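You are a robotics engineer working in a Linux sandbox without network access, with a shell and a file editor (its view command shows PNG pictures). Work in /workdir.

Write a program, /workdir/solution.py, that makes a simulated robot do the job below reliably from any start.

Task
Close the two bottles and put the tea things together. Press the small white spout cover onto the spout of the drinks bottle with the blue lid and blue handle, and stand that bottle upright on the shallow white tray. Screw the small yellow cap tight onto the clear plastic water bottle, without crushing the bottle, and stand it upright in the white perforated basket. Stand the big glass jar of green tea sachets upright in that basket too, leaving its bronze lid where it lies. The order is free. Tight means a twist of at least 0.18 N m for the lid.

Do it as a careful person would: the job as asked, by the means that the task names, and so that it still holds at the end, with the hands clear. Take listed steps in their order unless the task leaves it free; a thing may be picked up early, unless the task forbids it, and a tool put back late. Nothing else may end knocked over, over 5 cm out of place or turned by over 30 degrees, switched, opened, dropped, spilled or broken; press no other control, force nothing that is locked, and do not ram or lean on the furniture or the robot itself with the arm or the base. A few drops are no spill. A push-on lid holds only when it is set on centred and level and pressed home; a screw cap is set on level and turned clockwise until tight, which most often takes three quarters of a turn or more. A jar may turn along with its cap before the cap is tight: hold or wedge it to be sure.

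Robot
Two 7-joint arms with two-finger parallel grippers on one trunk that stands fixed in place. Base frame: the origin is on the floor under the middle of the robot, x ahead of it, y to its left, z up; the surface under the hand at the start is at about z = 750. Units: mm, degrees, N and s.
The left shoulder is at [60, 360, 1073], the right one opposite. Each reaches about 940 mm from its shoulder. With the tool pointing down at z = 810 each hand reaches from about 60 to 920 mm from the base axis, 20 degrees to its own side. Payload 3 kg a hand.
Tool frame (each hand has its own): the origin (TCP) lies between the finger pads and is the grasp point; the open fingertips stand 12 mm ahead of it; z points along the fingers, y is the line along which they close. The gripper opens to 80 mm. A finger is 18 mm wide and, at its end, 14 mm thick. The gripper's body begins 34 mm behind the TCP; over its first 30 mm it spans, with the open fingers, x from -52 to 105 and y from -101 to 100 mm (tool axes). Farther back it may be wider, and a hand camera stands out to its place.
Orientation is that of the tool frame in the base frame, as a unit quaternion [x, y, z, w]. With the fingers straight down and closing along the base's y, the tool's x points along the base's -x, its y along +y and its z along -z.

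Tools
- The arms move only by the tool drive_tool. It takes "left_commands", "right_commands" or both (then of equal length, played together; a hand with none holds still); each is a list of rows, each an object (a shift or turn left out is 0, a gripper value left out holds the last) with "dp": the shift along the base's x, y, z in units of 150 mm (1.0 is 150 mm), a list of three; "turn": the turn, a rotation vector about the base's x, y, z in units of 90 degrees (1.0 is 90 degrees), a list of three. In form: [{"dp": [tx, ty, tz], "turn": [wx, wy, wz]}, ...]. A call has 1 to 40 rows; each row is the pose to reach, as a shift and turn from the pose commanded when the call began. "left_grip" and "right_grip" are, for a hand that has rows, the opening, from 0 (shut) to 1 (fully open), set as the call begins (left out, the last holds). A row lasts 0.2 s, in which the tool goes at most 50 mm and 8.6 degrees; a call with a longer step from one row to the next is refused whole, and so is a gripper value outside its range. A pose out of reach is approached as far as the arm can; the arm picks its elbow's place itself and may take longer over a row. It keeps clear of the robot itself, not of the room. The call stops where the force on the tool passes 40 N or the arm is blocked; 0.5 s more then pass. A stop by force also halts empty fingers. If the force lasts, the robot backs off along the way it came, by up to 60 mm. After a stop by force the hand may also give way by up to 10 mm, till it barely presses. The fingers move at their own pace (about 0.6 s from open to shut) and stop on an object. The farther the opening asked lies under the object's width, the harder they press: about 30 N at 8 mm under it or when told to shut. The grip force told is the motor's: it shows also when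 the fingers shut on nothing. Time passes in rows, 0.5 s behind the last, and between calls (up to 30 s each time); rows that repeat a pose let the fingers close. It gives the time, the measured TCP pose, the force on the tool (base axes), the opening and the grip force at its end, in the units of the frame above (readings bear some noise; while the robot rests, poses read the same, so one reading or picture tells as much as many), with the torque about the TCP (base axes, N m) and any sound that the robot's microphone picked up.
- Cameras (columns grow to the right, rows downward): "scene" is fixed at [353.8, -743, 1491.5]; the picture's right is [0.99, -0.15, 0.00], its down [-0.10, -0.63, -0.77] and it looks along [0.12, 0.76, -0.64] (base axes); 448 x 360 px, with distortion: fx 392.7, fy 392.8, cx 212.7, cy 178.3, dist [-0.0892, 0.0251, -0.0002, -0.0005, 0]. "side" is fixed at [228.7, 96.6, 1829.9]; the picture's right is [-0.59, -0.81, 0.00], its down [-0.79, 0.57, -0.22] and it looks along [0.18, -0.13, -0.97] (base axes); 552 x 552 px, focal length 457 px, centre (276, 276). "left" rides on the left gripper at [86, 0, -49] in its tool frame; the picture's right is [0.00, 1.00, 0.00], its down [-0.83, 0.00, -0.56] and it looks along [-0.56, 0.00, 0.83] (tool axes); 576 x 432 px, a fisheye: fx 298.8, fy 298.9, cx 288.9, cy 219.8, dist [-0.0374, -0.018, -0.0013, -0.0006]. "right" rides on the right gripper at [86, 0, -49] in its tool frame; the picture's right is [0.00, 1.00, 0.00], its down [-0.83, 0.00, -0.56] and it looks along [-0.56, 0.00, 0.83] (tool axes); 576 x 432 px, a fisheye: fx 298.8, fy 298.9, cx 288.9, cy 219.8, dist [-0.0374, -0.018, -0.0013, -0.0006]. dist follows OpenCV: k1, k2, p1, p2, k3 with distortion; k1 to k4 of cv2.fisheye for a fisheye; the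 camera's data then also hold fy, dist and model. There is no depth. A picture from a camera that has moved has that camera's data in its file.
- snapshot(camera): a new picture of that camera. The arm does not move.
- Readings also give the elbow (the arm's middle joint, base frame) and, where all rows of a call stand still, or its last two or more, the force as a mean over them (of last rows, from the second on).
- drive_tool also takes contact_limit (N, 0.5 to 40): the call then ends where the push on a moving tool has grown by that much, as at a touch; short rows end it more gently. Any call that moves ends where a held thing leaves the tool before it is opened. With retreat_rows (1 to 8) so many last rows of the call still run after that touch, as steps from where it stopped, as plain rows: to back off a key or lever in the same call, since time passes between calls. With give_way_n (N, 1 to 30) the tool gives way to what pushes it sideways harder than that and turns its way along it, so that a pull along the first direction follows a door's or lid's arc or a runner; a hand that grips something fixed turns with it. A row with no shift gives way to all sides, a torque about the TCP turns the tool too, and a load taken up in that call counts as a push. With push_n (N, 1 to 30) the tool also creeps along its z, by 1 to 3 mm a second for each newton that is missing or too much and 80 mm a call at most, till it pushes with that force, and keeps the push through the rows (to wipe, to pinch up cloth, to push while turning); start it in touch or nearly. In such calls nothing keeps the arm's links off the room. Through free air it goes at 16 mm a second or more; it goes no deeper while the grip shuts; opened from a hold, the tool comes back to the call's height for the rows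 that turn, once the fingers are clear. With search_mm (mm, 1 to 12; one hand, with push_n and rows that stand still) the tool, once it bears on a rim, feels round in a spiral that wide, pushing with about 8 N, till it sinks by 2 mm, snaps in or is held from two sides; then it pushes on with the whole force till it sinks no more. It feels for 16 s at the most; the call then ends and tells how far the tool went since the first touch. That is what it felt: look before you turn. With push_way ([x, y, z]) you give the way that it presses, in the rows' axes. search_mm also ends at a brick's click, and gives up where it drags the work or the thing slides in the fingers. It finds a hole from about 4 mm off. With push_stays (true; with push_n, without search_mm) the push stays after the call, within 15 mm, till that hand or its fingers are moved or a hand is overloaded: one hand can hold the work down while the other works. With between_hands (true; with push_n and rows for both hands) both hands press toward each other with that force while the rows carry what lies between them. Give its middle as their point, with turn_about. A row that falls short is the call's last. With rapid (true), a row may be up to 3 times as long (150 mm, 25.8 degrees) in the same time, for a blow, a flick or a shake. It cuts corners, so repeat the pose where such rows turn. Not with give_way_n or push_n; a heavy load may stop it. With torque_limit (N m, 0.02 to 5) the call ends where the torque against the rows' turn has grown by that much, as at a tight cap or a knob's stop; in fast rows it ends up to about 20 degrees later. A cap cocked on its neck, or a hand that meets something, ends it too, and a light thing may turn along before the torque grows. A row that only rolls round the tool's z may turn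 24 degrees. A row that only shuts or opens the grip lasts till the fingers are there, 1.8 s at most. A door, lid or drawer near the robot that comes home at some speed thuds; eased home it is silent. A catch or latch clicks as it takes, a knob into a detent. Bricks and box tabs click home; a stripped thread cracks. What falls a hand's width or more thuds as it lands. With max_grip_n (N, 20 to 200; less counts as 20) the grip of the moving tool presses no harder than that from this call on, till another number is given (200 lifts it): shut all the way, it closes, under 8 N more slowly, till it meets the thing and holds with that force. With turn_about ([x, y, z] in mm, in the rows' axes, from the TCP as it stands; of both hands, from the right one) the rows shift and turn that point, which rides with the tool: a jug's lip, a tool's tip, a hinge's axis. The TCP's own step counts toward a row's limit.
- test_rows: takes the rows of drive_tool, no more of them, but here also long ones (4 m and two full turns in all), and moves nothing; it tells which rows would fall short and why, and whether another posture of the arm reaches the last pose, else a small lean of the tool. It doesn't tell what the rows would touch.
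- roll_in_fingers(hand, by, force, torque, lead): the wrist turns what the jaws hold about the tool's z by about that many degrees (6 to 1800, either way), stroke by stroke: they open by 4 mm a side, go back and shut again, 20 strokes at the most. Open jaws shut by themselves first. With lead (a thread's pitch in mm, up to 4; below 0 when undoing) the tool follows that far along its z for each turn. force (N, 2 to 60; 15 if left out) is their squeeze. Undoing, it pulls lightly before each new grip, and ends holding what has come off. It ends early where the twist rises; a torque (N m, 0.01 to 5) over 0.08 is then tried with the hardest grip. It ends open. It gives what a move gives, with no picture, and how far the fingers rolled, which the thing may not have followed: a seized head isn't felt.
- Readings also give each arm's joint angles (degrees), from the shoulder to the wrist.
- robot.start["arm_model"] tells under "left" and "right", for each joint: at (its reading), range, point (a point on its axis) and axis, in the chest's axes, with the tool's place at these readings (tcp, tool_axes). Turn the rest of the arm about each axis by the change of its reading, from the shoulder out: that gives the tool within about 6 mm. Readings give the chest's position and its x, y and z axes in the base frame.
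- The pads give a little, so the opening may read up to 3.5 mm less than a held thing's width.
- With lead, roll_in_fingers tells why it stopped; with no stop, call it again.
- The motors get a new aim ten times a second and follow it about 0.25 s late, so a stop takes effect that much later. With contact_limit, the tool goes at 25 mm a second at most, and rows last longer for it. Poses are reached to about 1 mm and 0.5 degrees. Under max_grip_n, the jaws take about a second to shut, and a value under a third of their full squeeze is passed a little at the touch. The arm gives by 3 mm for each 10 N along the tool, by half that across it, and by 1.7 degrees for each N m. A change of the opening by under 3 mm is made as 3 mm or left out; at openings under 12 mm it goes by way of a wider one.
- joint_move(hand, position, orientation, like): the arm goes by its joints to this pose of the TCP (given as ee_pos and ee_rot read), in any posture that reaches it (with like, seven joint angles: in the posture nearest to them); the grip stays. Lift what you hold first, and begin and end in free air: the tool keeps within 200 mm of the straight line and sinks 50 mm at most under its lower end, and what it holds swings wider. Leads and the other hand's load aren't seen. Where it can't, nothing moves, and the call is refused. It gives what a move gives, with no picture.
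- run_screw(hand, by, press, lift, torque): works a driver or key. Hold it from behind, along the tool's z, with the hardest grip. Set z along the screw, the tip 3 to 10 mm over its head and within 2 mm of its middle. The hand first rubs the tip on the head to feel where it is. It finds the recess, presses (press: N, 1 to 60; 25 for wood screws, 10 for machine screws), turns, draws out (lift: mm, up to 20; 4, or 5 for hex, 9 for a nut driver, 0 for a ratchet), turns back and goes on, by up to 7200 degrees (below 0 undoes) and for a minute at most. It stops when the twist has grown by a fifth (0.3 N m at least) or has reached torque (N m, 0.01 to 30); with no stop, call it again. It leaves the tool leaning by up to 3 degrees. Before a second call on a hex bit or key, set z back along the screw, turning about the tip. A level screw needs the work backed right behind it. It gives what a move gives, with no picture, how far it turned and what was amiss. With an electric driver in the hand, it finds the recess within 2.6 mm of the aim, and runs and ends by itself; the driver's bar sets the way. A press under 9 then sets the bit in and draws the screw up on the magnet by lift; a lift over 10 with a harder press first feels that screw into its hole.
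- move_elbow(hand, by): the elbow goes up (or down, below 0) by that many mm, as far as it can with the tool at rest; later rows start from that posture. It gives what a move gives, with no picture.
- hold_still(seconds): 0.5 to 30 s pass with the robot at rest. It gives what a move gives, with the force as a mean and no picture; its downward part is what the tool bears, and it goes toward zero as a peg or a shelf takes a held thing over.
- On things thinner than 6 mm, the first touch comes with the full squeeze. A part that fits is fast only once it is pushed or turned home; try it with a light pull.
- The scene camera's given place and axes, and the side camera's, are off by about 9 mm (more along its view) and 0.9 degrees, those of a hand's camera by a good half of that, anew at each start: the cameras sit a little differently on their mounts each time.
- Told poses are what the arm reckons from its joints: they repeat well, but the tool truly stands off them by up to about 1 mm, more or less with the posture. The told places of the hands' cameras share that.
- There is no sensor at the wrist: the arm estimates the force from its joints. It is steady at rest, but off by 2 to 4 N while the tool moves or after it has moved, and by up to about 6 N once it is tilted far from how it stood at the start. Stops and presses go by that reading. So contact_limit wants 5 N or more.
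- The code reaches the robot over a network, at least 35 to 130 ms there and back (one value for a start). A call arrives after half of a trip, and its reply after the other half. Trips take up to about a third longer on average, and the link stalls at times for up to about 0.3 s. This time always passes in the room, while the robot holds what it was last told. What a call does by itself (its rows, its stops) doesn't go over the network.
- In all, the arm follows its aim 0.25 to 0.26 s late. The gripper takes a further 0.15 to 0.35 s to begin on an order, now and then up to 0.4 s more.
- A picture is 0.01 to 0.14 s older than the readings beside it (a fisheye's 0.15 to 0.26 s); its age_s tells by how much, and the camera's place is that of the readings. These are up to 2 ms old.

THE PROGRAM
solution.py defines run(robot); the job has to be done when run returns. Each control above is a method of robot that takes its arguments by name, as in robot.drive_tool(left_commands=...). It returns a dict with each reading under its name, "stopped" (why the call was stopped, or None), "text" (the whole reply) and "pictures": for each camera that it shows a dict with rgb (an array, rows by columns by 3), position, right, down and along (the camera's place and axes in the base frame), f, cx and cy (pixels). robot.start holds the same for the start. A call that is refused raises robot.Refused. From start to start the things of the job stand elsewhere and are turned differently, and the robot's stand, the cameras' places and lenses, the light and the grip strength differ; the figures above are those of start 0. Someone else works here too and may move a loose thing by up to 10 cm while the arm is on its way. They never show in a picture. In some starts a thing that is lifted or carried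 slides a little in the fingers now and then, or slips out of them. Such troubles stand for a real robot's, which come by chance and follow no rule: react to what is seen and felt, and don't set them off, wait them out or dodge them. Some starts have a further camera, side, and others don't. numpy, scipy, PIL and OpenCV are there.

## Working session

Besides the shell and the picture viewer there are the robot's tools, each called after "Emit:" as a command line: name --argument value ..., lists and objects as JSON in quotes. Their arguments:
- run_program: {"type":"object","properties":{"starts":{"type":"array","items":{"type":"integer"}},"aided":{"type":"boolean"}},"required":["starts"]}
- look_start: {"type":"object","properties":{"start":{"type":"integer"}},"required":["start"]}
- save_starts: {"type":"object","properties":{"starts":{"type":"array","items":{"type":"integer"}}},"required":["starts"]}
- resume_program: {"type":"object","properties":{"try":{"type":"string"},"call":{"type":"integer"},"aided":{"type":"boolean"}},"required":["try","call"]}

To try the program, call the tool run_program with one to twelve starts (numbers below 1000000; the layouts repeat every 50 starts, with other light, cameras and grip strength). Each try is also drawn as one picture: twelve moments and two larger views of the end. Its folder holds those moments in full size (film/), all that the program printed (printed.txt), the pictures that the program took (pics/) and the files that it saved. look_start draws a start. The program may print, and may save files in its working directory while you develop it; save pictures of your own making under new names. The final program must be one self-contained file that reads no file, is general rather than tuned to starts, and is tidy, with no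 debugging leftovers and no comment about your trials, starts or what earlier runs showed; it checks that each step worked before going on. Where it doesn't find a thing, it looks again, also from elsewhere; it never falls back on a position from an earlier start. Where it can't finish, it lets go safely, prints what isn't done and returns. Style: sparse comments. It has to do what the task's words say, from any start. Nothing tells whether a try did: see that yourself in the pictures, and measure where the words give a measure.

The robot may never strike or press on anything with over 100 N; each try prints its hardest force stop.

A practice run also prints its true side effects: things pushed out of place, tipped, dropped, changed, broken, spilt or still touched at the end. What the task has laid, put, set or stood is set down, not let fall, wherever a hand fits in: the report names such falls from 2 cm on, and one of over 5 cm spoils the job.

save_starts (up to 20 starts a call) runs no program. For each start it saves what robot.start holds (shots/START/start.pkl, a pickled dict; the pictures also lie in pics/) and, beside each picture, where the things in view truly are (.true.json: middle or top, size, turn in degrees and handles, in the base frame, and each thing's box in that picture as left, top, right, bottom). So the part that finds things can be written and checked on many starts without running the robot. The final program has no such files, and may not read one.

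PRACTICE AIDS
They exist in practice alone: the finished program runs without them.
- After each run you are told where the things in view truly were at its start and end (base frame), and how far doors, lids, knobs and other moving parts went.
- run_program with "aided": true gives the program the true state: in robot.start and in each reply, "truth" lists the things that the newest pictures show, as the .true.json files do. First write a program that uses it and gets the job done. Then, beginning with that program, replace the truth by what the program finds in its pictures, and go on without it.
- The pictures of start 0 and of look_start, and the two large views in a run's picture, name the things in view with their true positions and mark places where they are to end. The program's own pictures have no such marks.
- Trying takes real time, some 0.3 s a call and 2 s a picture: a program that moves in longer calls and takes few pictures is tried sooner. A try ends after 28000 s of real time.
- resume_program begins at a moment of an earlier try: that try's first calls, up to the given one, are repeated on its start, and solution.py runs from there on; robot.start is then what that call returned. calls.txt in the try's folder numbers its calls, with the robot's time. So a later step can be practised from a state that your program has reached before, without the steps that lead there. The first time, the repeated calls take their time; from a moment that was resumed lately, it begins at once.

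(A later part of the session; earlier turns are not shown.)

```bash
cd /workdir; cat src/10_geom.py src/20_rig.py src/25_view.py
```

```text
"""Close the two bottles and put the tea things together. Units: mm, degrees, N.

A hand pose is [x, y, z, heading, lean]: the tool leans from straight down toward
its heading, so the line along which the fingers close always stays level.
"""
from collections import Counter, namedtuple
from contextlib import contextmanager, suppress
from copy import copy
from itertools import combinations, islice, product

import cv2
import numpy as np
from scipy.optimize import least_squares
from scipy.sparse import csr_matrix
from scipy.sparse.csgraph import dijkstra
from scipy.spatial import cKDTree
from scipy.spatial.transform import Rotation

TABLE = 750.0
HANDS = ("left", "right")
SIDE = {"left": 1, "right": -1}
OTHER = {"left": "right", "right": "left"}
UP = np.array([0.0, 0, 1, 0, 0])
HOVER = 60.0

# Upright things as stacks of (radius, height of the top).
ROUND = {
    "water": [(33, 145), (26, 170), (17, 216)],
    "jar": [(63, 162), (51, 175), (42, 200)],
    "blue": [(43, 172), (20, 194)],
    "cap": [(16, 13)],
    "cover": [(12, 31)],
}
# Open containers as (length, width, height of the rim, height of the floor).
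BOXES = {"basket": (287, 199, 81, 3), "tray": (170, 110, 22, 4)}
# How far up its axis a thing is taken when it lies on its side.
WAIST = {"water": 210.0, "blue": 188.0, "cap": 6.5, "cover": 15.5}
PARTS = {"water": "cap", "blue": "cover"}
BORE = {"cap": 13.3, "cover": 7.2}
JAR_RIM = 39.0
MOUTH_Z = 213.0
LID_Z, SPOUT_Z = 171.0, 193.0
SPOUT = (2.7, -7.3)

# Room to leave for the clutter round the work area, from the table's near left corner:
# (x from, x to, y from, y to, height of the underside, height of the top).
CLUTTER = [
    (355, 900, -105, 300, 0, 155),
    (520, 900, -102, 300, 0, 290),
    (610, 900, -125, 300, 0, 290),
    (375, 900, -10, 300, 0, 545),
    (355, 730, -115, 300, 510, 565),
    (660, 900, -460, -125, 0, 125),
    (280, 900, -1300, -880, 0, 160),
    (290, 900, -1300, -880, 0, 420),
    (845, 1000, -1500, 500, 0, 1000),
]


class Setback(Exception):
    """A step didn't go as planned and has to be tried afresh."""


def unit(v):
    return v / np.linalg.norm(v, axis=-1, keepdims=True)


def heading(angle):
    a = np.radians(angle)
    return np.stack([np.cos(a), np.sin(a)], -1)


def bearing(xy):
    return np.degrees(np.arctan2(xy[1], xy[0]))


def turned(xy, angle):
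    c, s = np.moveaxis(heading(angle), -1, 0)
    x, y = np.moveaxis(np.asarray(xy, float), -1, 0)
    return np.stack([c * x - s * y, s * x + c * y], -1)


def wrap(angle, period=360.0):
    return (angle + period / 2) % period - period / 2


def tool_axes(pose):
    ca, sa = np.moveaxis(heading(pose[..., 3]), -1, 0)
    ct, st = np.moveaxis(heading(pose[..., 4]), -1, 0)
    rows = [[-ca * ct, -sa, ca * st], [-sa * ct, ca, sa * st], [-st, 0 * st, -ct]]
    return np.stack([np.stack(r, -1) for r in rows], -2)


def make_pose(xy, z, az, lean=0.0):
    xy = np.asarray(xy, float)
    return np.stack(np.broadcast_arrays(xy[..., 0], xy[..., 1], z, az, lean), -1).astype(float)


def at_height(xy, z):
    return make_pose(xy, z, 0)[..., :3]


def mesh(*axes):
    return np.stack(np.meshgrid(*axes, indexing="ij"), -1).reshape(-1, len(axes)).astype(float)


def sample_path(points, step, turn):
    out = []
    for a, b in zip(points[:-1], points[1:]):
        n = max(1, int(np.ceil(max(np.linalg.norm((b - a)[:3]) / step, np.linalg.norm((b - a)[3:]) / turn))))
        out.extend(a + (b - a) * k / n for k in range(1, n + 1))
    return np.array(out)


# Balls (x, y, z, radius) that cover the hand, in the tool frame.
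HAND_BALLS = np.array(
    [(0, y, z, r) for y in (-80, -40, 0, 40, 80) for z, r in ((-56, 25), (-86, 30))]
    + [(91, 0, -65, 21), (55, 0, -80, 12), (-40, 0, -60, 21), (0, 0, -132, 48)]
    + [(x, y, -135, 26) for x in (-20, 20) for y in (-70, 70)], float)


def finger_balls(gap):
    return np.array([(0, s * (gap / 2 + y), z, r) for s in (-1, 1) for y, z, r in ((7, 3, 10), (16, -21, 13))])


def place_balls(poses, balls):
    return poses[..., None, :3] + np.einsum("...ij,bj->...bi", tool_axes(poses), balls[:, :3])


class Arm:
    """Kinematics of one arm and balls that cover its links."""

    def __init__(self, model, chest):
        self.rest = np.radians(model["at"])
        self.low, self.high = np.radians(model["range"]).T
        self.points = np.array(model["point"], float) + chest
        self.axes = unit(np.array(model["axis"], float))
        self.tcp = np.array(model["tcp"], float) + chest
        self.tool = Rotation.from_matrix(np.array(model["tool_axes"]).T).as_matrix()
        self.cross = np.cross(np.eye(3), self.axes[:, None])
        shoulder, _, upper, elbow, wrist = self.points[:5]
        hinge, inward = (a * np.sign(-a[1] * shoulder[1]) for a in self.axes[[3, 5]])
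        fore = self.axes[4] * np.sign(self.axes[4] @ (wrist - elbow))
        balls = [(2, shoulder + (upper - shoulder) * k, 66) for k in (0.3, 0.55, 0.8)]
        balls += [(3, elbow + hinge * k, 62) for k in (-55, 0, 55)]
        balls += [(4, wrist - fore * k + inward * s, r) for k, s, r in
                  ((300, 0, 62), (240, 0, 62), (180, 45, 52), (125, 88, 36), (70, 88, 38), (0, 70, 60))]
        balls += [(5, wrist, 58)]
        balls += [(5, self.tcp - self.tool[:, 2] * k, r) for k, r in ((255, 50), (215, 54), (170, 48))]
        balls += [(6, self.tcp + self.tool @ b[:3], b[3]) for b in HAND_BALLS]
        self.link, self.centres, self.radii = (np.array(c) for c in zip(*balls))

    def frames(self, q):
        d = (q - self.rest)[..., None, None]
        joint = np.eye(3) + np.sin(d) * self.cross + (1 - np.cos(d)) * (self.cross @ self.cross)
        rot, shift = np.empty(joint.shape), np.empty(joint.shape[:-1])
        r, t = np.eye(3), np.zeros(3)
        for i, p in enumerate(self.points):
            j = joint[..., i, :, :]
            t = t + (r @ (p - j @ p)[..., None])[..., 0]
            r = r @ j
            rot[..., i, :, :], shift[..., i, :] = r, t
        return rot, shift

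    def balls(self, q):
        rot, shift = self.frames(q)
        return (rot[..., self.link, :, :] @ self.centres[..., None])[..., 0] + shift[..., self.link, :]

    def solve(self, poses, q, rounds=12):
        """Joint angles near q for each pose, and how far each falls short."""
        goal = tool_axes(poses)
        q = np.array(np.broadcast_to(q, (len(poses), 7)))
        for k in range(rounds + 1):
            rot, shift = self.frames(q)
            tcp = rot[:, 6] @ self.tcp + shift[:, 6]
            twist = Rotation.from_matrix(goal @ (rot[:, 6] @ self.tool).transpose(0, 2, 1)).as_rotvec()
            error = np.c_[poses[:, :3] - tcp, 300 * twist]
            short = np.linalg.norm(error, axis=1)
            if k == rounds or short.max() < 0.5:
                return q, short
            axes = (rot @ self.axes[..., None])[..., 0]
            points = (rot @ self.points[..., None])[..., 0] + shift
            jac = np.concatenate([np.cross(axes, tcp[:, None] - points), 300 * axes], 2)
            eased = jac * np.clip(np.minimum(q - self.low, self.high - q) / 0.25, 0.05, 1)[..., None]
            error *= np.minimum(1, 120 / (short + 1e-9))[:, None]
            step = eased @ np.linalg.solve(jac.transpose(0, 2, 1) @ eased + 400 * np.eye(6), error[..., None])
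            q = np.clip(q + step[..., 0], self.low, self.high)

    def strain(self, q):
        """0 for an easy posture, 1 at full stretch or at a joint's end."""
        spare = np.degrees(np.minimum(q - self.low, self.high - q)).min(-1)
        return np.maximum(np.clip((60 - np.degrees(q[..., 3])) / 28, 0, 2), np.clip((24 - spare) / 20, 0, 2))


class Thing:
    """Where something stands; `grip` is the point it is taken by, from its axis.

    A tilt of 180 is upside down. At 90 it lies with its waist at xy and its top toward yaw.
    """

    def __init__(self, name, xy, yaw=0.0, foot=TABLE, grip=(0.0, 0.0), closed=False, tilt=0):
        self.name, self.yaw, self.foot, self.closed, self.tilt = name, float(yaw), float(foot), closed, tilt
        self.xy, self.grip = np.array(xy, float), np.array(grip, float)

    def pose(self):
        if self.tilt == 90:
            return make_pose(self.xy, self.foot + ROUND[self.name][0][0], self.yaw, -90)
        return make_pose(self.xy, self.foot, self.yaw)

    def columns(self):
        """Upright cylinders (x, y, radius, top) round the thing."""
        if self.tilt == 90:
            radii, tops = np.array(ROUND[self.name], float).T
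            inset = np.minimum(radii, np.diff(tops, prepend=0) / 2)
            out = [(z, 0, r, radii[0] + r) for r, low, high in zip(radii, np.r_[0, tops[:-1]] + inset, tops - inset)
                   for z in np.linspace(low, high, 4)]
            out += [(z, y, 28, 45) for z, y in mesh((60, 115), (-55, 55)) if self.name == "blue"]
            return [(*self.xy + turned((z - WAIST[self.name], y), self.yaw), r, self.foot + h) for z, y, r, h in out]
        out = [(*self.xy, r, self.foot + h) for r, h in ROUND[self.name]]
        if self.name == "blue":
            out.append((*(self.xy + 64 * heading(self.yaw)), 22, self.foot + 155))
        return out

    def hulls(self):
        """Corners of convex bodies that enclose the thing."""
        if self.name in BOXES:
            length, width, height, _ = BOXES[self.name]
            rings = [(self.xy + turned(mesh((-1, 1), (-1, 1)) * (length / 2 + 5, width / 2 + 5), self.yaw), TABLE + height)]
        else:
            rings = [((x, y) + (r + 6) * heading(np.arange(0, 360, 30)), top) for x, y, r, top in self.columns()]
        return [np.r_[at_height(ring, self.foot), at_height(ring, top + 3)] for ring, top in rings]

    def local(self, xy):
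        return turned(np.asarray(xy) - self.xy, -self.yaw)

    def contains(self, xy, radius=0.0):
        return bool((np.abs(self.local(xy)) < np.array(BOXES[self.name][:2]) / 2 - radius).all())


class Solids:
    """Upright rounded boxes: (x, y, yaw, half length, half width, rounding, bottom, top)."""

    def __init__(self, rows):
        rows = np.array(rows, float).reshape(-1, 8)
        self.x, self.y, yaw, self.hx, self.hy, self.rounding, self.bottom, self.top = rows.T
        self.cos, self.sin = heading(yaw).T

    def plan_distance(self, xy):
        dx, dy = xy[..., :1] - self.x, xy[..., 1:2] - self.y
        u = np.abs(self.cos * dx + self.sin * dy) - self.hx
        v = np.abs(self.cos * dy - self.sin * dx) - self.hy
        return np.hypot(np.maximum(u, 0), np.maximum(v, 0)) + np.minimum(np.maximum(u, v), 0) - self.rounding

    def gap(self, centres, radii):
        """Least distance from each set of balls to the solids."""
        d = self.plan_distance(centres)
        h = np.maximum(centres[..., 2:] - self.top, self.bottom - centres[..., 2:])
        dist = np.hypot(np.maximum(d, 0), np.maximum(h, 0)) + np.minimum(np.maximum(d, h), 0)
        return (dist.min(-1) - radii).min(-1)


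class World:
    """What is known of the table and the things on it."""

    def __init__(self):
        self.things = {}
        self.corner = None
        self.litter = []

    def solids(self, without=(), extra=()):
        rows = []
        for t in [t for t in self.things.values() if t.name not in without] + list(extra):
            if t.name in BOXES:
                length, width, height, _ = BOXES[t.name]
                rows.append((*t.xy, t.yaw, length / 2 - 15, width / 2 - 15, 15, 0, TABLE + height))
            else:
                rows += [(x, y, 0, 0, 0, r, 0, top) for x, y, r, top in t.columns()]
        return Solids(rows + self.litter + self.clutter())

    def clutter(self):
        cx, cy = self.corner
        return [(cx + (x0 + x1) / 2, cy + (y0 + y1) / 2, 0, (x1 - x0) / 2, (y1 - y0) / 2, 0, TABLE + z0, TABLE + z1)
                for x0, x1, y0, y1, z0, z1 in CLUTTER]

    def floor(self, xy):
        """The height of what a thing at this place stands on."""
        return TABLE + sum(BOXES[box][3] for box in BOXES if box in self.things and self.things[box].contains(xy))

    def free_spots(self, radius, without=(), step=25):
        """Places on the bare table with room for a thing of this radius, and the room to spare."""
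        cx, cy = self.corner
        spots = mesh(np.arange(cx + radius + 40, cx + 640, step), np.arange(cy - 850, cy - radius - 50, step))
        spare = self.solids(without).plan_distance(spots).min(-1) - radius
        return spots[spare > 20], spare[spare > 20]


CELL = 12.0
CELLS = mesh(np.arange(170, 1070, CELL), np.arange(-620, 560, CELL))
LINKS = cKDTree(CELLS).query_pairs(2.3 * CELL, output_type="ndarray").T


def cheapest_path(toll, start, goal):
    """A smooth line over the cells from start to goal for the least toll."""
    a, b = LINKS
    weights = np.linalg.norm(CELLS[a] - CELLS[b], axis=1) * (toll[a] + toll[b]) / 2
    first, last = (np.linalg.norm(CELLS - p, axis=1).argmin() for p in (start, goal))
    graph = csr_matrix((weights, (a, b)), (len(CELLS),) * 2)
    cost, toward = dijkstra(graph, directed=False, indices=last, return_predecessors=True)
    cells = [first]
    while cells[-1] != last:
        cells.append(toward[cells[-1]])
    xy = np.r_[[start], CELLS[cells[1:-1]].reshape(-1, 2), [goal]]
    xy = np.stack([np.interp(np.arange(0, len(xy) - 0.9, 0.5), np.arange(len(xy)), c) for c in xy.T], 1)
    for _ in range(8):
        xy[1:-1] = (xy[:-2] + 2 * xy[1:-1] + xy[2:]) / 4
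    return xy, cost[first]


class Rig:
    """Moves the arms, keeping them clear of the known things and of each other."""

    MARGIN = 10.0

    def __init__(self, robot, world):
        self.robot, self.world = robot, world
        self.state, self.heard, self.tried = robot.start, "", []
        self.rng = np.random.default_rng(0)
        chest = np.array(robot.start["chest position"], float)
        self.arms = {h: Arm(robot.start["arm_model"][h], chest) for h in HANDS}
        self.angles = {h: np.zeros(2) for h in HANDS}
        self.home = {h: make_pose((430, 250 * SIDE[h]), 1130, 0) for h in HANDS}
        self.parked = {h: make_pose((260, 530 * SIDE[h]), 1150, 0) for h in HANDS}
        self.home_q = {h: self.follow(h, [self.home[h]])[0][-1] for h in HANDS}

    def pose(self, hand):
        axes = Rotation.from_quat(self.state[hand + "_ee_rot"]).as_matrix()
        angles = np.degrees(np.arctan2([-axes[0, 1], -axes[2, 0]], [axes[1, 1], -axes[2, 2]]))
        return np.r_[self.state[hand + "_ee_pos"], self.angles[hand] + wrap(angles - self.angles[hand])]

    def joints(self, hand):
        return np.radians(self.state[hand + "_joint angles"])

    def gap(self, hand):
        return self.state[hand + "_finger_gap"]

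    def force(self, hand):
        return np.array(self.state[hand + "_wrist_force"], float)

    def twist(self, hand):
        return self.state[hand + "_moment"][2]

    def call(self, control, **args):
        try:
            self.state = getattr(self.robot, control)(**args)
        except self.robot.Refused as refusal:
            raise Setback(f"{control} was refused: {refusal}") from refusal
< truncated lines 357-413 >
... q, out, ok = self.joints(hand) if q is None else q, [], True
        for pose in path:
            q, short = arm.solve(pose[None], q)
            out.append(q[0])
            ok = ok and short[0] < 2 and arm.strain(q[0]) < limit
            if not ok:
                break
        return np.array(out), path[:len(out)], ok

    def postures(self, hand, poses):
        """The posture for each pose as reached from home, and its strain."""
        arm, q, home = self.arms[hand], self.home_q[hand], self.home[hand]
        for k in np.linspace(0.125, 1, 8):
            between = home + (poses - home) * [k, k, k, min(1, 1.5 * k), k * k]
            q, short = arm.solve(between, q, 3 if k < 1 else 10)
        return q, np.where(short < 2, arm.strain(q), 9.0)

    def clearance(self, hand, q, poses, gap, target=None, solids=None, other=None):
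        """Room round the arm in each posture; the fingers may come near the target."""
        arm, mate = self.arms[hand], self.arms[OTHER[hand]]
        balls, fingers = arm.balls(q), finger_balls(gap)
        solids = solids or self.world.solids([target])
        room = np.minimum(solids.gap(balls, arm.radii), (balls[..., 2] - arm.radii).min(-1) - TABLE + 4)
        room = np.minimum(room, solids.gap(place_balls(poses, fingers), fingers[:, 3]) + 4)
        if target in self.world.things:
            own = Solids([(x, y, 0, 0, 0, r, 0, top) for x, y, r, top in self.world.things[target].columns()])
            room = np.minimum(room, own.gap(balls, arm.radii) + 12)
        theirs = mate.balls(self.joints(OTHER[hand]) if other is None else other)
        between = np.linalg.norm(balls[..., None, :] - theirs, axis=-1) - arm.radii[:, None] - mate.radii
        return np.minimum(room, between.min((-1, -2)) - 5)

    def rate(self, hand, poses, gap, rise=60.0, **context):
        """Cost of working at each pose and coming at it from above; inf where that can't be done."""
        arm, above = self.arms[hand], poses + UP * np.reshape(rise, (-1, 1))
        q, strain = self.postures(hand, poses)
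        cost = np.zeros(len(poses))
        for used, pose in self.tried:
            cost += 1.5 * (used == hand) * (np.abs(poses - pose) < (20, 20, 20, 25, 15)).all(1)
        ok = strain < 0.9
        if ok.any():
            q, poses, above, strain = q[ok], poses[ok], above[ok], strain[ok]
            room = self.clearance(hand, q, poses, gap, **context)
            for higher in ((poses + above) / 2, above):
                q, short = arm.solve(higher, q)
                strain = np.maximum(strain, np.where(short < 2, arm.strain(q), 9))
                room = np.minimum(room, self.clearance(hand, q, higher, gap, **context))
            cost[ok] += np.where((strain < 0.9) & (room > self.MARGIN),
                                 3 * strain ** 2 + 3 * np.clip(1 - (room - self.MARGIN) / 30, 0, 1) ** 2, np.inf)
        return np.where(ok, cost, np.inf)

    def routes(self, hand, start, goal):
        """Ways from start to goal, the plain ones first."""
        yield [goal]
        for z in (max(start[2], goal[2]), 1020, 1070, 1130):
            a, b = (np.r_[p[:2], max(z, p[2]), p[3:]] for p in (start, goal))
            yield [a, b, goal]
        yield [a, self.home[hand], b, goal]
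        rng, detours = self.rng, []
        for _ in range(300):
            a, b = (p + UP * rng.uniform(0, 60) + np.r_[-rng.uniform(0, 130) * tool_axes(p)[:, 2], 0, 0]
                    * (p[2] < 1120) for p in (start, goal))
            x, y, z, turn, lean = rng.uniform((330, 0, 950, -0.3, -0.5), (620, 520, 1160, 1.3, 1))
            hub = make_pose((x, y * SIDE[hand]), z, start[3] + np.clip(turn, 0, 1) * (goal[3] - start[3]),
                            max(lean, 0) * (start[4] + goal[4]))
            detours.append([a, hub, b, goal] if rng.random() < 0.7 else [hub, goal])
        yield from sorted(detours, key=lambda route: np.linalg.norm(np.diff([start] + route, axis=0), axis=1).sum())

    def drift(self, hand, q, pose):
        """How far the shoulder and wrist are turned from their usual posture for this pose."""
        return np.degrees(np.abs(q - self.postures(hand, pose[None])[0][0]))[[0, 2, 4]].max()

    def best_route(self, hand, goal, width, onward=(), target=None):
        """A clear route after which the onward poses can be reached, and the drift that it ends with."""
        start = self.pose(hand)
        here = self.clearance(hand, self.joints(hand), start, width)
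        allowed = max(45, self.drift(hand, self.joints(hand), start) + 10)
        best = (-np.inf, None, np.inf)
        for count, route in enumerate(self.routes(hand, start, goal)):
            if best[0] >= -count / 15:
                break
            q, path, ok = self.follow(hand, route, limit=np.inf)
            if not ok:
                continue
            room = self.clearance(hand, q, path, width)
            away = [np.linalg.norm((path - p) * [1, 1, 1, 2, 2], axis=1) for p in (start, goal)]
            wanted = np.minimum(30, np.minimum(here - 2 + away[0] / 5, max(room[-1], self.MARGIN) - 3 + away[1] / 5))
            later_q, later, ok = self.follow(hand, [*onward] or [goal], goal, q[-1], 1.1)
            later_room = self.clearance(hand, later_q, later, width, target).min()
            if ok and (room > min(here - 2, 4)).all() and later_room > 2:
                drift = self.drift(hand, q[-1], goal)
                strain = self.arms[hand].strain(np.r_[q, later_q]).max()
                score = min(0, (room - wanted).min(), later_room - self.MARGIN) - max(0, drift - allowed) / 5
                score -= 20 * (strain > 1) * strain
                best = max(best, (score, route, drift), key=lambda option: option[0])
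        return best[1:]

    def travel(self, hand, goal, gap=None, **context):
        route = self.best_route(hand, goal, max(self.gap(hand), gap or 0), **context)[0]
        if route is None:
            raise Setback(f"there is no clear way for the {hand} hand")
        self.move(hand, route, gap)

    def unwind(self, hand):
        """Undo the drift of the shoulder where the upper arm is upright, so that the tool stays put."""
        pose = make_pose((560, 130 * SIDE[hand]), 1130, 0)
        self.travel(hand, pose)
        self.call("move_elbow", hand=hand, by=400)
        usual = self.postures(hand, pose[None])[0][0]
        balls = self.arms[hand].balls(np.linspace(self.joints(hand), usual, 12))[:, -len(HAND_BALLS):]
        note('unwind', np.degrees(self.joints(hand)), np.abs(balls - balls[0]).max())  #D
        if np.abs(balls - balls[0]).max() < 45:
            self.call("joint_move", hand=hand, position=pose[:3].tolist(), orientation=[0, 1, 0, 0],
                      like=np.degrees(usual).tolist())

    def sidestep(self, hand):
        """Make a short clear move toward an easier posture."""
        start, width, options = self.pose(hand), self.gap(hand), []
        least = min(self.clearance(hand, self.joints(hand), start, width) - 2, self.MARGIN)
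        for shift in self.rng.uniform((-130, -130, 0, -40, -30), (130, 130, 90, 40, 30), (150, 5)):
            q, path, ok = self.follow(hand, [start + shift], limit=np.inf)
            room = self.clearance(hand, q, path, width)
            if ok and room.min() > least:
                unease = 60 * self.arms[hand].strain(q[-1]) + self.drift(hand, q[-1], path[-1]) + abs(path[-1, 4])
                options.append((unease - min(room[-1], 60), path[-1]))
        if options:
            self.move(hand, min(options, key=lambda option: option[0])[1])

    def park(self, hand):
        if np.abs(self.pose(hand) - self.parked[hand]).max() < 10:
            return
        for _ in range(4):
            route, drift = self.best_route(hand, self.parked[hand], self.gap(hand))
            if route is not None:
                break
            note('SIDESTEP', hand, self.pose(hand))  #D
            self.sidestep(hand)
        if drift > 40:
            with suppress(Setback):
                self.unwind(hand)
        self.travel(hand, self.parked[hand])

    def carry_route(self, hand, name, start, goal, q=None, limit=1.1):
        """A low way for the held thing, round tall things and over flat ones, and its cost."""
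        thing, solids = self.world.things[name], self.world.solids([name])
        columns = np.array(thing.columns())[[0, -1] if name == "blue" else [0]]
        offsets = turned(columns[:, :2] - start[:2], -start[3])
        height = solids.top - TABLE
        low = height < 100

        def assess(xy):
            gone, left = (np.linalg.norm(xy - p[:2], axis=1) for p in (start, goal))
            share = np.clip(1.4 * gone / (gone + left + 1e-9) - 0.2, 0, 1)
            az, lean = (start[3:] + (goal[3:] - start[3:]) * share[:, None]).T
            beside = np.min([solids.plan_distance(xy + turned(o, az)) - c[2] for o, c in zip(offsets, columns)], 0)
            lift = np.where((beside < 18) & low, np.maximum(height + 24, 1.6 * height), 19).max(1)
            poses = make_pose(xy, start[2] - (thing.foot - TABLE), az, lean)
            balls = place_balls(poses + UP * lift[:, None], HAND_BALLS)
            return poses, lift, np.minimum(beside[:, ~low].min(1), solids.gap(balls, HAND_BALLS[:, 3]))

        ends = np.array([start[:2], goal[:2]])
        least = min(12, assess(ends)[2].min() - 2)
        poses, lift, room = assess(CELLS)
        wrist = poses[:, :2] - 250 * np.sin(np.radians(poses[:, 4:])) * heading(poses[:, 3])
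        reach = np.linalg.norm(wrist - self.arms[hand].points[0, :2], axis=1)
        off_table = np.maximum(self.world.corner[0] + 50 - CELLS[:, 0], 0)
        toll = 1 + lift / 40 + 12 * np.clip(1 - room / 40, 0, 1) ** 2 + 500 * (room < least)
        toll += (np.maximum(np.abs(reach - 490) - 240, 0) + off_table) / 5
        xy, cost = cheapest_path(toll, *ends)
        poses, lift, room = assess(xy)
        along = np.r_[0, np.linalg.norm(np.diff(xy, axis=0), axis=1).cumsum()]
        poses[:, 2] += (lift - 1.5 * np.maximum(np.abs(along[:, None] - along) - 12, 0)).max(1)
        qs, path, ok = self.follow(hand, [*poses[:-1:3], goal, goal + UP * HOVER], start, q, limit)
        if ok and room.min() > least - 1 and self.clearance(hand, qs, path, 30, solids=solids).min() > 6:
            return poses, cost + 3 * self.drift(hand, qs[-1], path[-1])
        return None, np.inf

    def glide(self, hand, poses, speed=16.0):
        """Follow the poses smoothly, speeding up and slowing down gently."""
        poses = np.r_[[self.pose(hand)], poses]
        along = np.r_[0, np.linalg.norm(np.diff(poses, axis=0) * [1, 1, 1, 4, 4], axis=1).cumsum()]
        marks, v = [0.0], 0.0
        while marks[-1] < along[-1]:
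            v = min(speed, v + 4, np.sqrt(8 * (along[-1] - marks[-1])) + 1)
            marks.append(min(marks[-1] + v, along[-1]))
        return self.drive(hand, np.stack([np.interp(marks[1:] + marks[-1:], along, c) for c in poses.T], 1))


# Colour measures on log colours taken relative to the table's wood.
LIGHT = np.float32([1, 1, 1]) / 3
COOL = np.float32([-1, 0, 1])
GREEN = np.float32([-0.5, 1, -0.5])


def ramp(value, low, high):
    return np.clip((value - low) / (high - low), 0, 1)


def picture_axes(picture):
    return Rotation.from_matrix(np.array([picture[k] for k in ("right", "down", "along")]).T).as_matrix()


class Camera:
    """What is learnt of a hand's camera: how it sits on its mount, and how it renders the wood."""

    def __init__(self, picture, tcp):
        self.offset = (np.array(picture["position"]) - tcp) @ picture_axes(picture)
        self.mount = np.zeros(6)
        self.wood = np.zeros(3, np.float32)


class View:
    """One picture of a hand's fisheye camera."""

    def __init__(self, picture, camera, pose, gap):
        self.camera, self.pose, self.gap = camera, pose, gap
        self.told_axes = picture_axes(picture)
        self.focal = np.array([picture["f"], picture.get("fy", picture["f"])])
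        self.centre = np.array([picture["cx"], picture["cy"]])
        self.bend = np.r_[picture["dist"][::-1], 1]
        self.image = np.log(cv2.GaussianBlur(np.float32(picture["rgb"]), (0, 0), 0.6) + 8)
        self.clear = cv2.circle(np.zeros(self.image.shape[:2], np.float32), self.centre.astype(int).tolist(), 284, 1, -1)
        hand = [mesh((-10, 10), s * (gap / 2 + np.array([-1, 14])), (-14, 9)) for s in (-1, 1)]
        hand += [mesh((-10, 10), s * (gap / 2 + np.array([10, 30])), (-12, -34)) for s in (-1, 1)]
        hand += [mesh((-30, 20), (y, y + 30), (-34, -45)) for y in range(-105, 100, 30)]
        past_hand = self.without(pose[:3] + part @ tool_axes(pose).T for part in hand)
        self.clear = cv2.erode(past_hand.clear, np.ones((5, 5)), borderValue=0)

    def frame(self):
        mount = self.camera.mount
        return (self.pose[:3] + self.told_axes @ (self.camera.offset + mount[:3]),
                self.told_axes @ Rotation.from_rotvec(mount[3:], degrees=True).as_matrix())

    def rays(self, points):
        place, axes = self.frame()
        return (points - place) @ axes

    def project(self, points):
        q = self.rays(points)
        r = np.hypot(q[..., 0], q[..., 1]) + 1e-9
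        angle = np.minimum(np.arctan2(r, q[..., 2]), 1.5)
        return q[..., :2] * (angle * np.polyval(self.bend, angle ** 2) / r)[..., None] * self.focal + self.centre

    def without(self, hulls):
        """The view less whatever lies in front of or behind these convex bodies."""
        view = copy(self)
        view.clear = self.clear.copy()
        for hull in hulls:
            cv2.fillConvexPoly(view.clear, cv2.convexHull(np.int32(self.project(hull))), 0)
        return view

    def sample(self, pixels):
        """The colours at a table of pixels, and whether each is in sight."""
        pixels = np.float32(pixels)
        colours = cv2.remap(self.image, pixels, None, cv2.INTER_LINEAR) - self.camera.wood
        return colours, cv2.remap(self.clear, pixels, None, cv2.INTER_NEAREST)


class Chart:
    """A level grid over the work area, onto which pictures are laid."""

    def __init__(self, step):
        self.step = step
        self.xy = np.stack(np.meshgrid(np.arange(130, 1100, step), np.arange(-640, 640, step), indexing="ij"), -1)

    def lay(self, view, z):
        """The view's colours at height z, and how well it sees each cell (0 to 1)."""
        points = at_height(self.xy, z)
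        colours, seen = view.sample(view.project(points))
        ray = points - view.frame()[0]
        return colours, seen * np.clip(500 * -ray[..., 2] / (ray ** 2).sum(-1), 0, 1).astype(np.float32) ** 2

    def blend(self, views, z, measure):
        """The mean over the views of a measure of colour at height z."""
        total = weight = 0
        for view in views:
            colours, seen = self.lay(view, z)
            total, weight = total + measure(colours) * seen, weight + seen
        return total / (weight + 0.3)
```

```bash
cd /workdir; sed -n 30,100p src/20_rig.py; cat src/27_outline.py src/28_calib.py
```

```text
    def __init__(self, robot, world):
        self.robot, self.world = robot, world
        self.state, self.heard, self.tried = robot.start, "", []
        self.rng = np.random.default_rng(0)
        chest = np.array(robot.start["chest position"], float)
        self.arms = {h: Arm(robot.start["arm_model"][h], chest) for h in HANDS}
        self.angles = {h: np.zeros(2) for h in HANDS}
        self.home = {h: make_pose((430, 250 * SIDE[h]), 1130, 0) for h in HANDS}
        self.parked = {h: make_pose((260, 530 * SIDE[h]), 1150, 0) for h in HANDS}
        self.home_q = {h: self.follow(h, [self.home[h]])[0][-1] for h in HANDS}

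    def pose(self, hand):
        axes = Rotation.from_quat(self.state[hand + "_ee_rot"]).as_matrix()
        angles = np.degrees(np.arctan2([-axes[0, 1], -axes[2, 0]], [axes[1, 1], -axes[2, 2]]))
        return np.r_[self.state[hand + "_ee_pos"], self.angles[hand] + wrap(angles - self.angles[hand])]

    def joints(self, hand):
        return np.radians(self.state[hand + "_joint angles"])

    def gap(self, hand):
        return self.state[hand + "_finger_gap"]

    def force(self, hand):
        return np.array(self.state[hand + "_wrist_force"], float)

    def twist(self, hand):
        return self.state[hand + "_moment"][2]

    def call(self, control, **args):
        try:
            self.state = getattr(self.robot, control)(**args)
        except self.robot.Refused as refusal:
            raise Setback(f"{control} was refused: {refusal}") from refusal
        self.heard += " ".join(line for line in self.state["text"].splitlines() if line.startswith("heard"))
        for hand in HANDS:
            self.angles[hand] = self.pose(hand)[3:]
        return self.state

    def drive(self, hand, poses, gap=None, **options):
        """Play the poses as rows; returns why it stopped, or None."""
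        poses = np.asarray(poses, float)
        while len(poses):
            now = self.pose(hand)
            n = min(36, np.argmax(np.r_[np.linalg.norm(poses[:, 3:] - now[3:], axis=1), 999] > 150))
            back = Rotation.from_quat(self.state[hand + "_ee_rot"]).inv()
            turns = (Rotation.from_matrix(tool_axes(poses[:n])) * back).as_rotvec(degrees=True)
            rows = np.c_[(poses[:n, :3] - now[:3]) / 150, turns / 90]
            rows = np.r_[np.linspace(0, rows[0], int(np.linalg.norm(turns[0]) / 8) + 2)[1:-1], rows]
            args = {hand + "_commands": [{"dp": row[:3].tolist(), "turn": row[3:].tolist()} for row in rows]}
            if gap is not None:
                args[hand + "_grip"] = float(np.clip(gap / 80, 0, 1))
            stopped = self.call("drive_tool", **args, **options)["stopped"]
            if stopped:
                return stopped
            poses = poses[n:]
        return None

    def stay(self, hand, rows, gap=None, **options):
        args = {} if gap is None else {hand + "_grip": float(np.clip(gap / 80, 0, 1))}
        return self.call("drive_tool", **{hand + "_commands": [{"dp": [0, 0, 0]}] * rows}, **args, **options)

    def grip(self, hand, gap, **options):
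        self.stay(hand, 5, gap, **options)
        return self.gap(hand)

    def move(self, hand, points, gap=None, step=40.0, turn=7.5, within=2.0):
        """Go through the points in free air, and make up what the last one is missed by."""
        points = list(np.atleast_2d(points))
        for _ in range(4):
            path = sample_path([self.pose(hand)] + points, step, turn)
            stopped = self.drive(hand, np.r_[path, path[-1:]], gap)


# How an edge shows: (colour measure that is higher inside it, whether it may as well be lower).
YELLOWER, BLUER = (-4 * COOL, False), (4 * COOL, False)
WARMER, COOLER = (-8 * COOL, False), (8 * COOL, False)
PALER, WHITER = (8 * COOL + 2 * LIGHT, False), (6 * COOL + 4 * LIGHT, False)
DARKER, DRAWN = (-3 * LIGHT, False), (10 * LIGHT, True)
HOLLOW = (COOL - 3 * LIGHT, False)


def own_axes(pose):
    """A thing's pose is given like a hand's, but its z points up."""
    return tool_axes(pose) * [-1, 1, -1]


def hoop(radius, z, angles=np.arange(0, 360, 8.0), flare=0.0):
    """Points of a level circle, the way along it and the way out of it."""
    return at_height(radius * heading(angles), z), at_height(heading(angles + 90), 0), at_height(heading(angles), flare)


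def drum(eye, radius, low, high, ends=(True, True), taper=0.0):
    """The outline of an upright cylinder as the eye sees it; its sides may draw in toward the bottom."""
    toward = bearing(eye)
    half = np.degrees(np.arccos(min(1, radius / np.hypot(*eye[:2]))))
    angles = np.arange(0, 360, 8.0)
    facing = np.abs(wrap(angles - toward)) < half
    parts = [hoop(radius, z, angles[facing != (flare * (eye[2] - z) > 0)], flare)
             for z, flare, wanted in zip((low, high), (-1, 1), ends) if wanted]
    if half > 0 or not parts:
        angles, z = mesh((toward - half, toward + half), np.arange(low + 1, high, 0.14 * radius)).T
        points, _, out = hoop(radius - taper * (high - z[:, None]), z, angles)
        parts.append((points, 0 * points + (0, 0, 1), out))
    return tuple(np.concatenate(column) for column in zip(*parts))


def lowered(shape, depth):
    """The same shape about a point so far up its axis."""
    shift = np.array([0, 0, depth])
    return lambda eye: [((points - shift, along, out), measure) for (points, along, out), measure in shape(eye + shift)]


def border(length, width, z, corner=25):
    """The straight sides of a level rectangle."""
    parts = []
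    for angle, reach, side in zip((0, 90, 180, 270), (length, width) * 2, (width, length) * 2):
        points, along, out = hoop(reach / 2, z, np.full(int(side / 10), float(angle)))
        parts.append((points + along * np.linspace(-1, 1, len(points))[:, None] * (side / 2 - corner), along, out))
    return tuple(np.concatenate(column) for column in zip(*parts))


def support(views, shape, poses, blur=0.0, in_hand=False):
    """How well the pictures show the shape's edges at each pose: 0 for not at all, up to 1."""
    middle = poses[len(poses) // 2]
    axes, total, count = own_axes(middle), 0, 0
    for view in views:
        eye = view.frame()[0]
        for (points, along, out), (measure, either) in shape((eye - middle[:3]) @ axes):
            here = middle[:3] + points @ axes.T
            pixels = view.project(here)
            seen = view.sample(pixels[None])[1][0] + in_hand > 0
            if not seen.any():
                continue
            along, out = (view.project(here + v @ axes.T)[seen] - pixels[seen] for v in (along, out))
            along = unit(along)
            across = turned(along, 90)
            across *= np.sign((across * out).sum(1))[:, None]
            reach = np.maximum(1.2, 0.7 * blur * view.focal[0] / np.linalg.norm(here[seen] - eye, axis=1))[:, None]
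            pixels = view.project(poses[:, None, :3] + points[seen] @ own_axes(poses).transpose(0, 2, 1))
            step, stray = ((view.sample(pixels - reach * v)[0] - view.sample(pixels + reach * v)[0]) @ measure
                           for v in (across, along))
            total = total + (((abs(step) if either else step) - abs(stray)) / (abs(step) + abs(stray) + 1)).sum(1)
            count += seen.sum()
    return total / (count + 8) + np.zeros(len(poses))


def align(views, shape, pose, span, in_hand=False):
    """The pose within the span that the pictures support best, and its support."""
    pose, span = np.array(pose, float), np.array(span, float)
    n = {0: 1, 1: 8, 2: 8, 3: 4}.get(np.count_nonzero(span), 3)
    while True:
        shifts = mesh(*(np.linspace(-s, s, 2 * n + 1) if s else (0,) for s in span))
        poses = pose + np.c_[turned(shifts[:, :2], pose[3]), shifts[:, 2:]]
        blur = span[:3].max() / n
        scores = support(views, shape, poses, blur, in_hand)
        pose = poses[scores.argmax()]
        if blur < 0.2:
            return pose, scores.max()
        span *= min(0.5, 2 / n)
        n = min(n, 4)


# The outline of an open finger's pad as its camera sees it: (out from the jaw, back from the TCP).
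PAD = [(0, -8.1), (9.3, -8.1), (9.3, 6), (-0.5, 14.8), (-7, 14.8)]


def grain_matches(views, search, half=14):
    """Patches of the table top that two views share: (views, rays, weights)."""
    chart, grains, usable = Chart(1.5), [], []
    for view in views:
        colours, seen = chart.lay(view, TABLE)
        light = colours @ LIGHT
        grains.append(np.tanh((cv2.GaussianBlur(light, (0, 0), 0.8) - cv2.GaussianBlur(light, (0, 0), 4)) / 0.03))
        usable.append(cv2.erode(seen, np.ones((2 * half + 1,) * 2)) > 0.2)
    wide, found = half + search, []
    for r, c in mesh(*(np.arange(wide, n - wide, 2 * half) for n in light.shape)).astype(int):
        for i, j in combinations([k for k, mask in enumerate(usable) if mask[r, c]], 2):
            fit = cv2.matchTemplate(grains[j][r - wide:r + wide + 1, c - wide:c + wide + 1],
                                    grains[i][r - half:r + half + 1, c - half:c + half + 1], cv2.TM_CCOEFF_NORMED)
            _, peak, _, (v, u) = cv2.minMaxLoc(fit)
            if peak < 0.7 or not (0 < u < 2 * search and 0 < v < 2 * search):
                continue
            q = fit[u - 1:u + 2, v - 1:v + 2].astype(float)
            skew = (q[0, 2] + q[2, 0] - q[0, 0] - q[2, 2]) / 4
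            bend = np.array([[2 * peak - q[0, 1] - q[2, 1], skew], [skew, 2 * peak - q[1, 0] - q[1, 2]]])
            sharpness, ways = np.linalg.eigh(bend)
            if sharpness[0] > 1e-4:
                shift = np.linalg.solve(bend, [(q[2, 1] - q[0, 1]) / 2, (q[1, 2] - q[1, 0]) / 2])
                spots = chart.xy[r, c] + [[0, 0], chart.step * (shift + (u, v) - search)]
                rays = [views[k].rays(at_height(s, TABLE)) for s, k in zip(spots, (i, j))]
                found.append(((i, j), rays, (ways * np.sqrt(sharpness / (1.02 - peak))).T))
    return [np.array(column) for column in zip(*found)]


def pad_matches(view, search):
    """For each dark finger pad: the view, where the pad is, and the ray along which it is seen."""
    for side in (-1, 1):
        corners = np.array([(-9, side * (view.gap / 2 + y), z) for y, z in PAD])
        ways = np.repeat(np.diff(corners, axis=0), 8, 0)
        points = np.repeat(corners[:-1], 8, 0) + ways * np.tile(np.linspace(0.15, 0.85, 8), len(PAD) - 1)[:, None]
        middle = corners.mean(0)
        edges = [((points - middle, unit(ways), unit(points - middle)), DARKER)]
        pose = view.pose + np.r_[own_axes(view.pose) @ middle, 0, 0]
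        seen, score = align([view], lambda eye: edges, pose, (0, search, search, 0, 0), True)
        if score > 0.3:
            yield view, pose[:3], unit(view.rays(seen[:3]))


def calibrate(views):
    """Set the cameras' mounts so that the views agree on the table's grain and on where the fingers are."""
    cameras = list(dict.fromkeys(view.camera for view in views))
    doubt = np.tile([4, 4, 4, 0.4, 0.4, 0.4], len(cameras))

    def misfit(x, scale):
        for camera, mount in zip(cameras, (x * doubt).reshape(-1, 6)):
            camera.mount = mount
        place, axes = (np.array(c)[pairs] for c in zip(*(view.frame() for view in views)))
        way = (axes @ rays[..., None])[..., 0]
        spots = place[..., :2] + way[..., :2] * (TABLE - place[..., 2:]) / way[..., 2:]
        error = (weights @ (spots[:, 0] - spots[:, 1])[..., None]).ravel() / scale
        askew = np.ravel([np.cross(unit(view.rays(point)), ray) for view, point, ray in pads]) * 1000 / scale
        return np.r_[np.sign(error) * np.sqrt(np.log1p(error ** 2)), askew, x]

    x = np.concatenate([camera.mount for camera in cameras]) / doubt
    for search, scales in ((14, (6, 3, 1.5)), (4, (1, 0.6))):
        pairs, rays, weights = grain_matches(views, search)
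        pads = [match for camera in cameras
                for match in pad_matches(next(view for view in views if view.camera is camera), search)]
        for scale in scales:
            x = least_squares(misfit, x, args=(scale,), ftol=1e-5).x
        misfit(x, 1)
```

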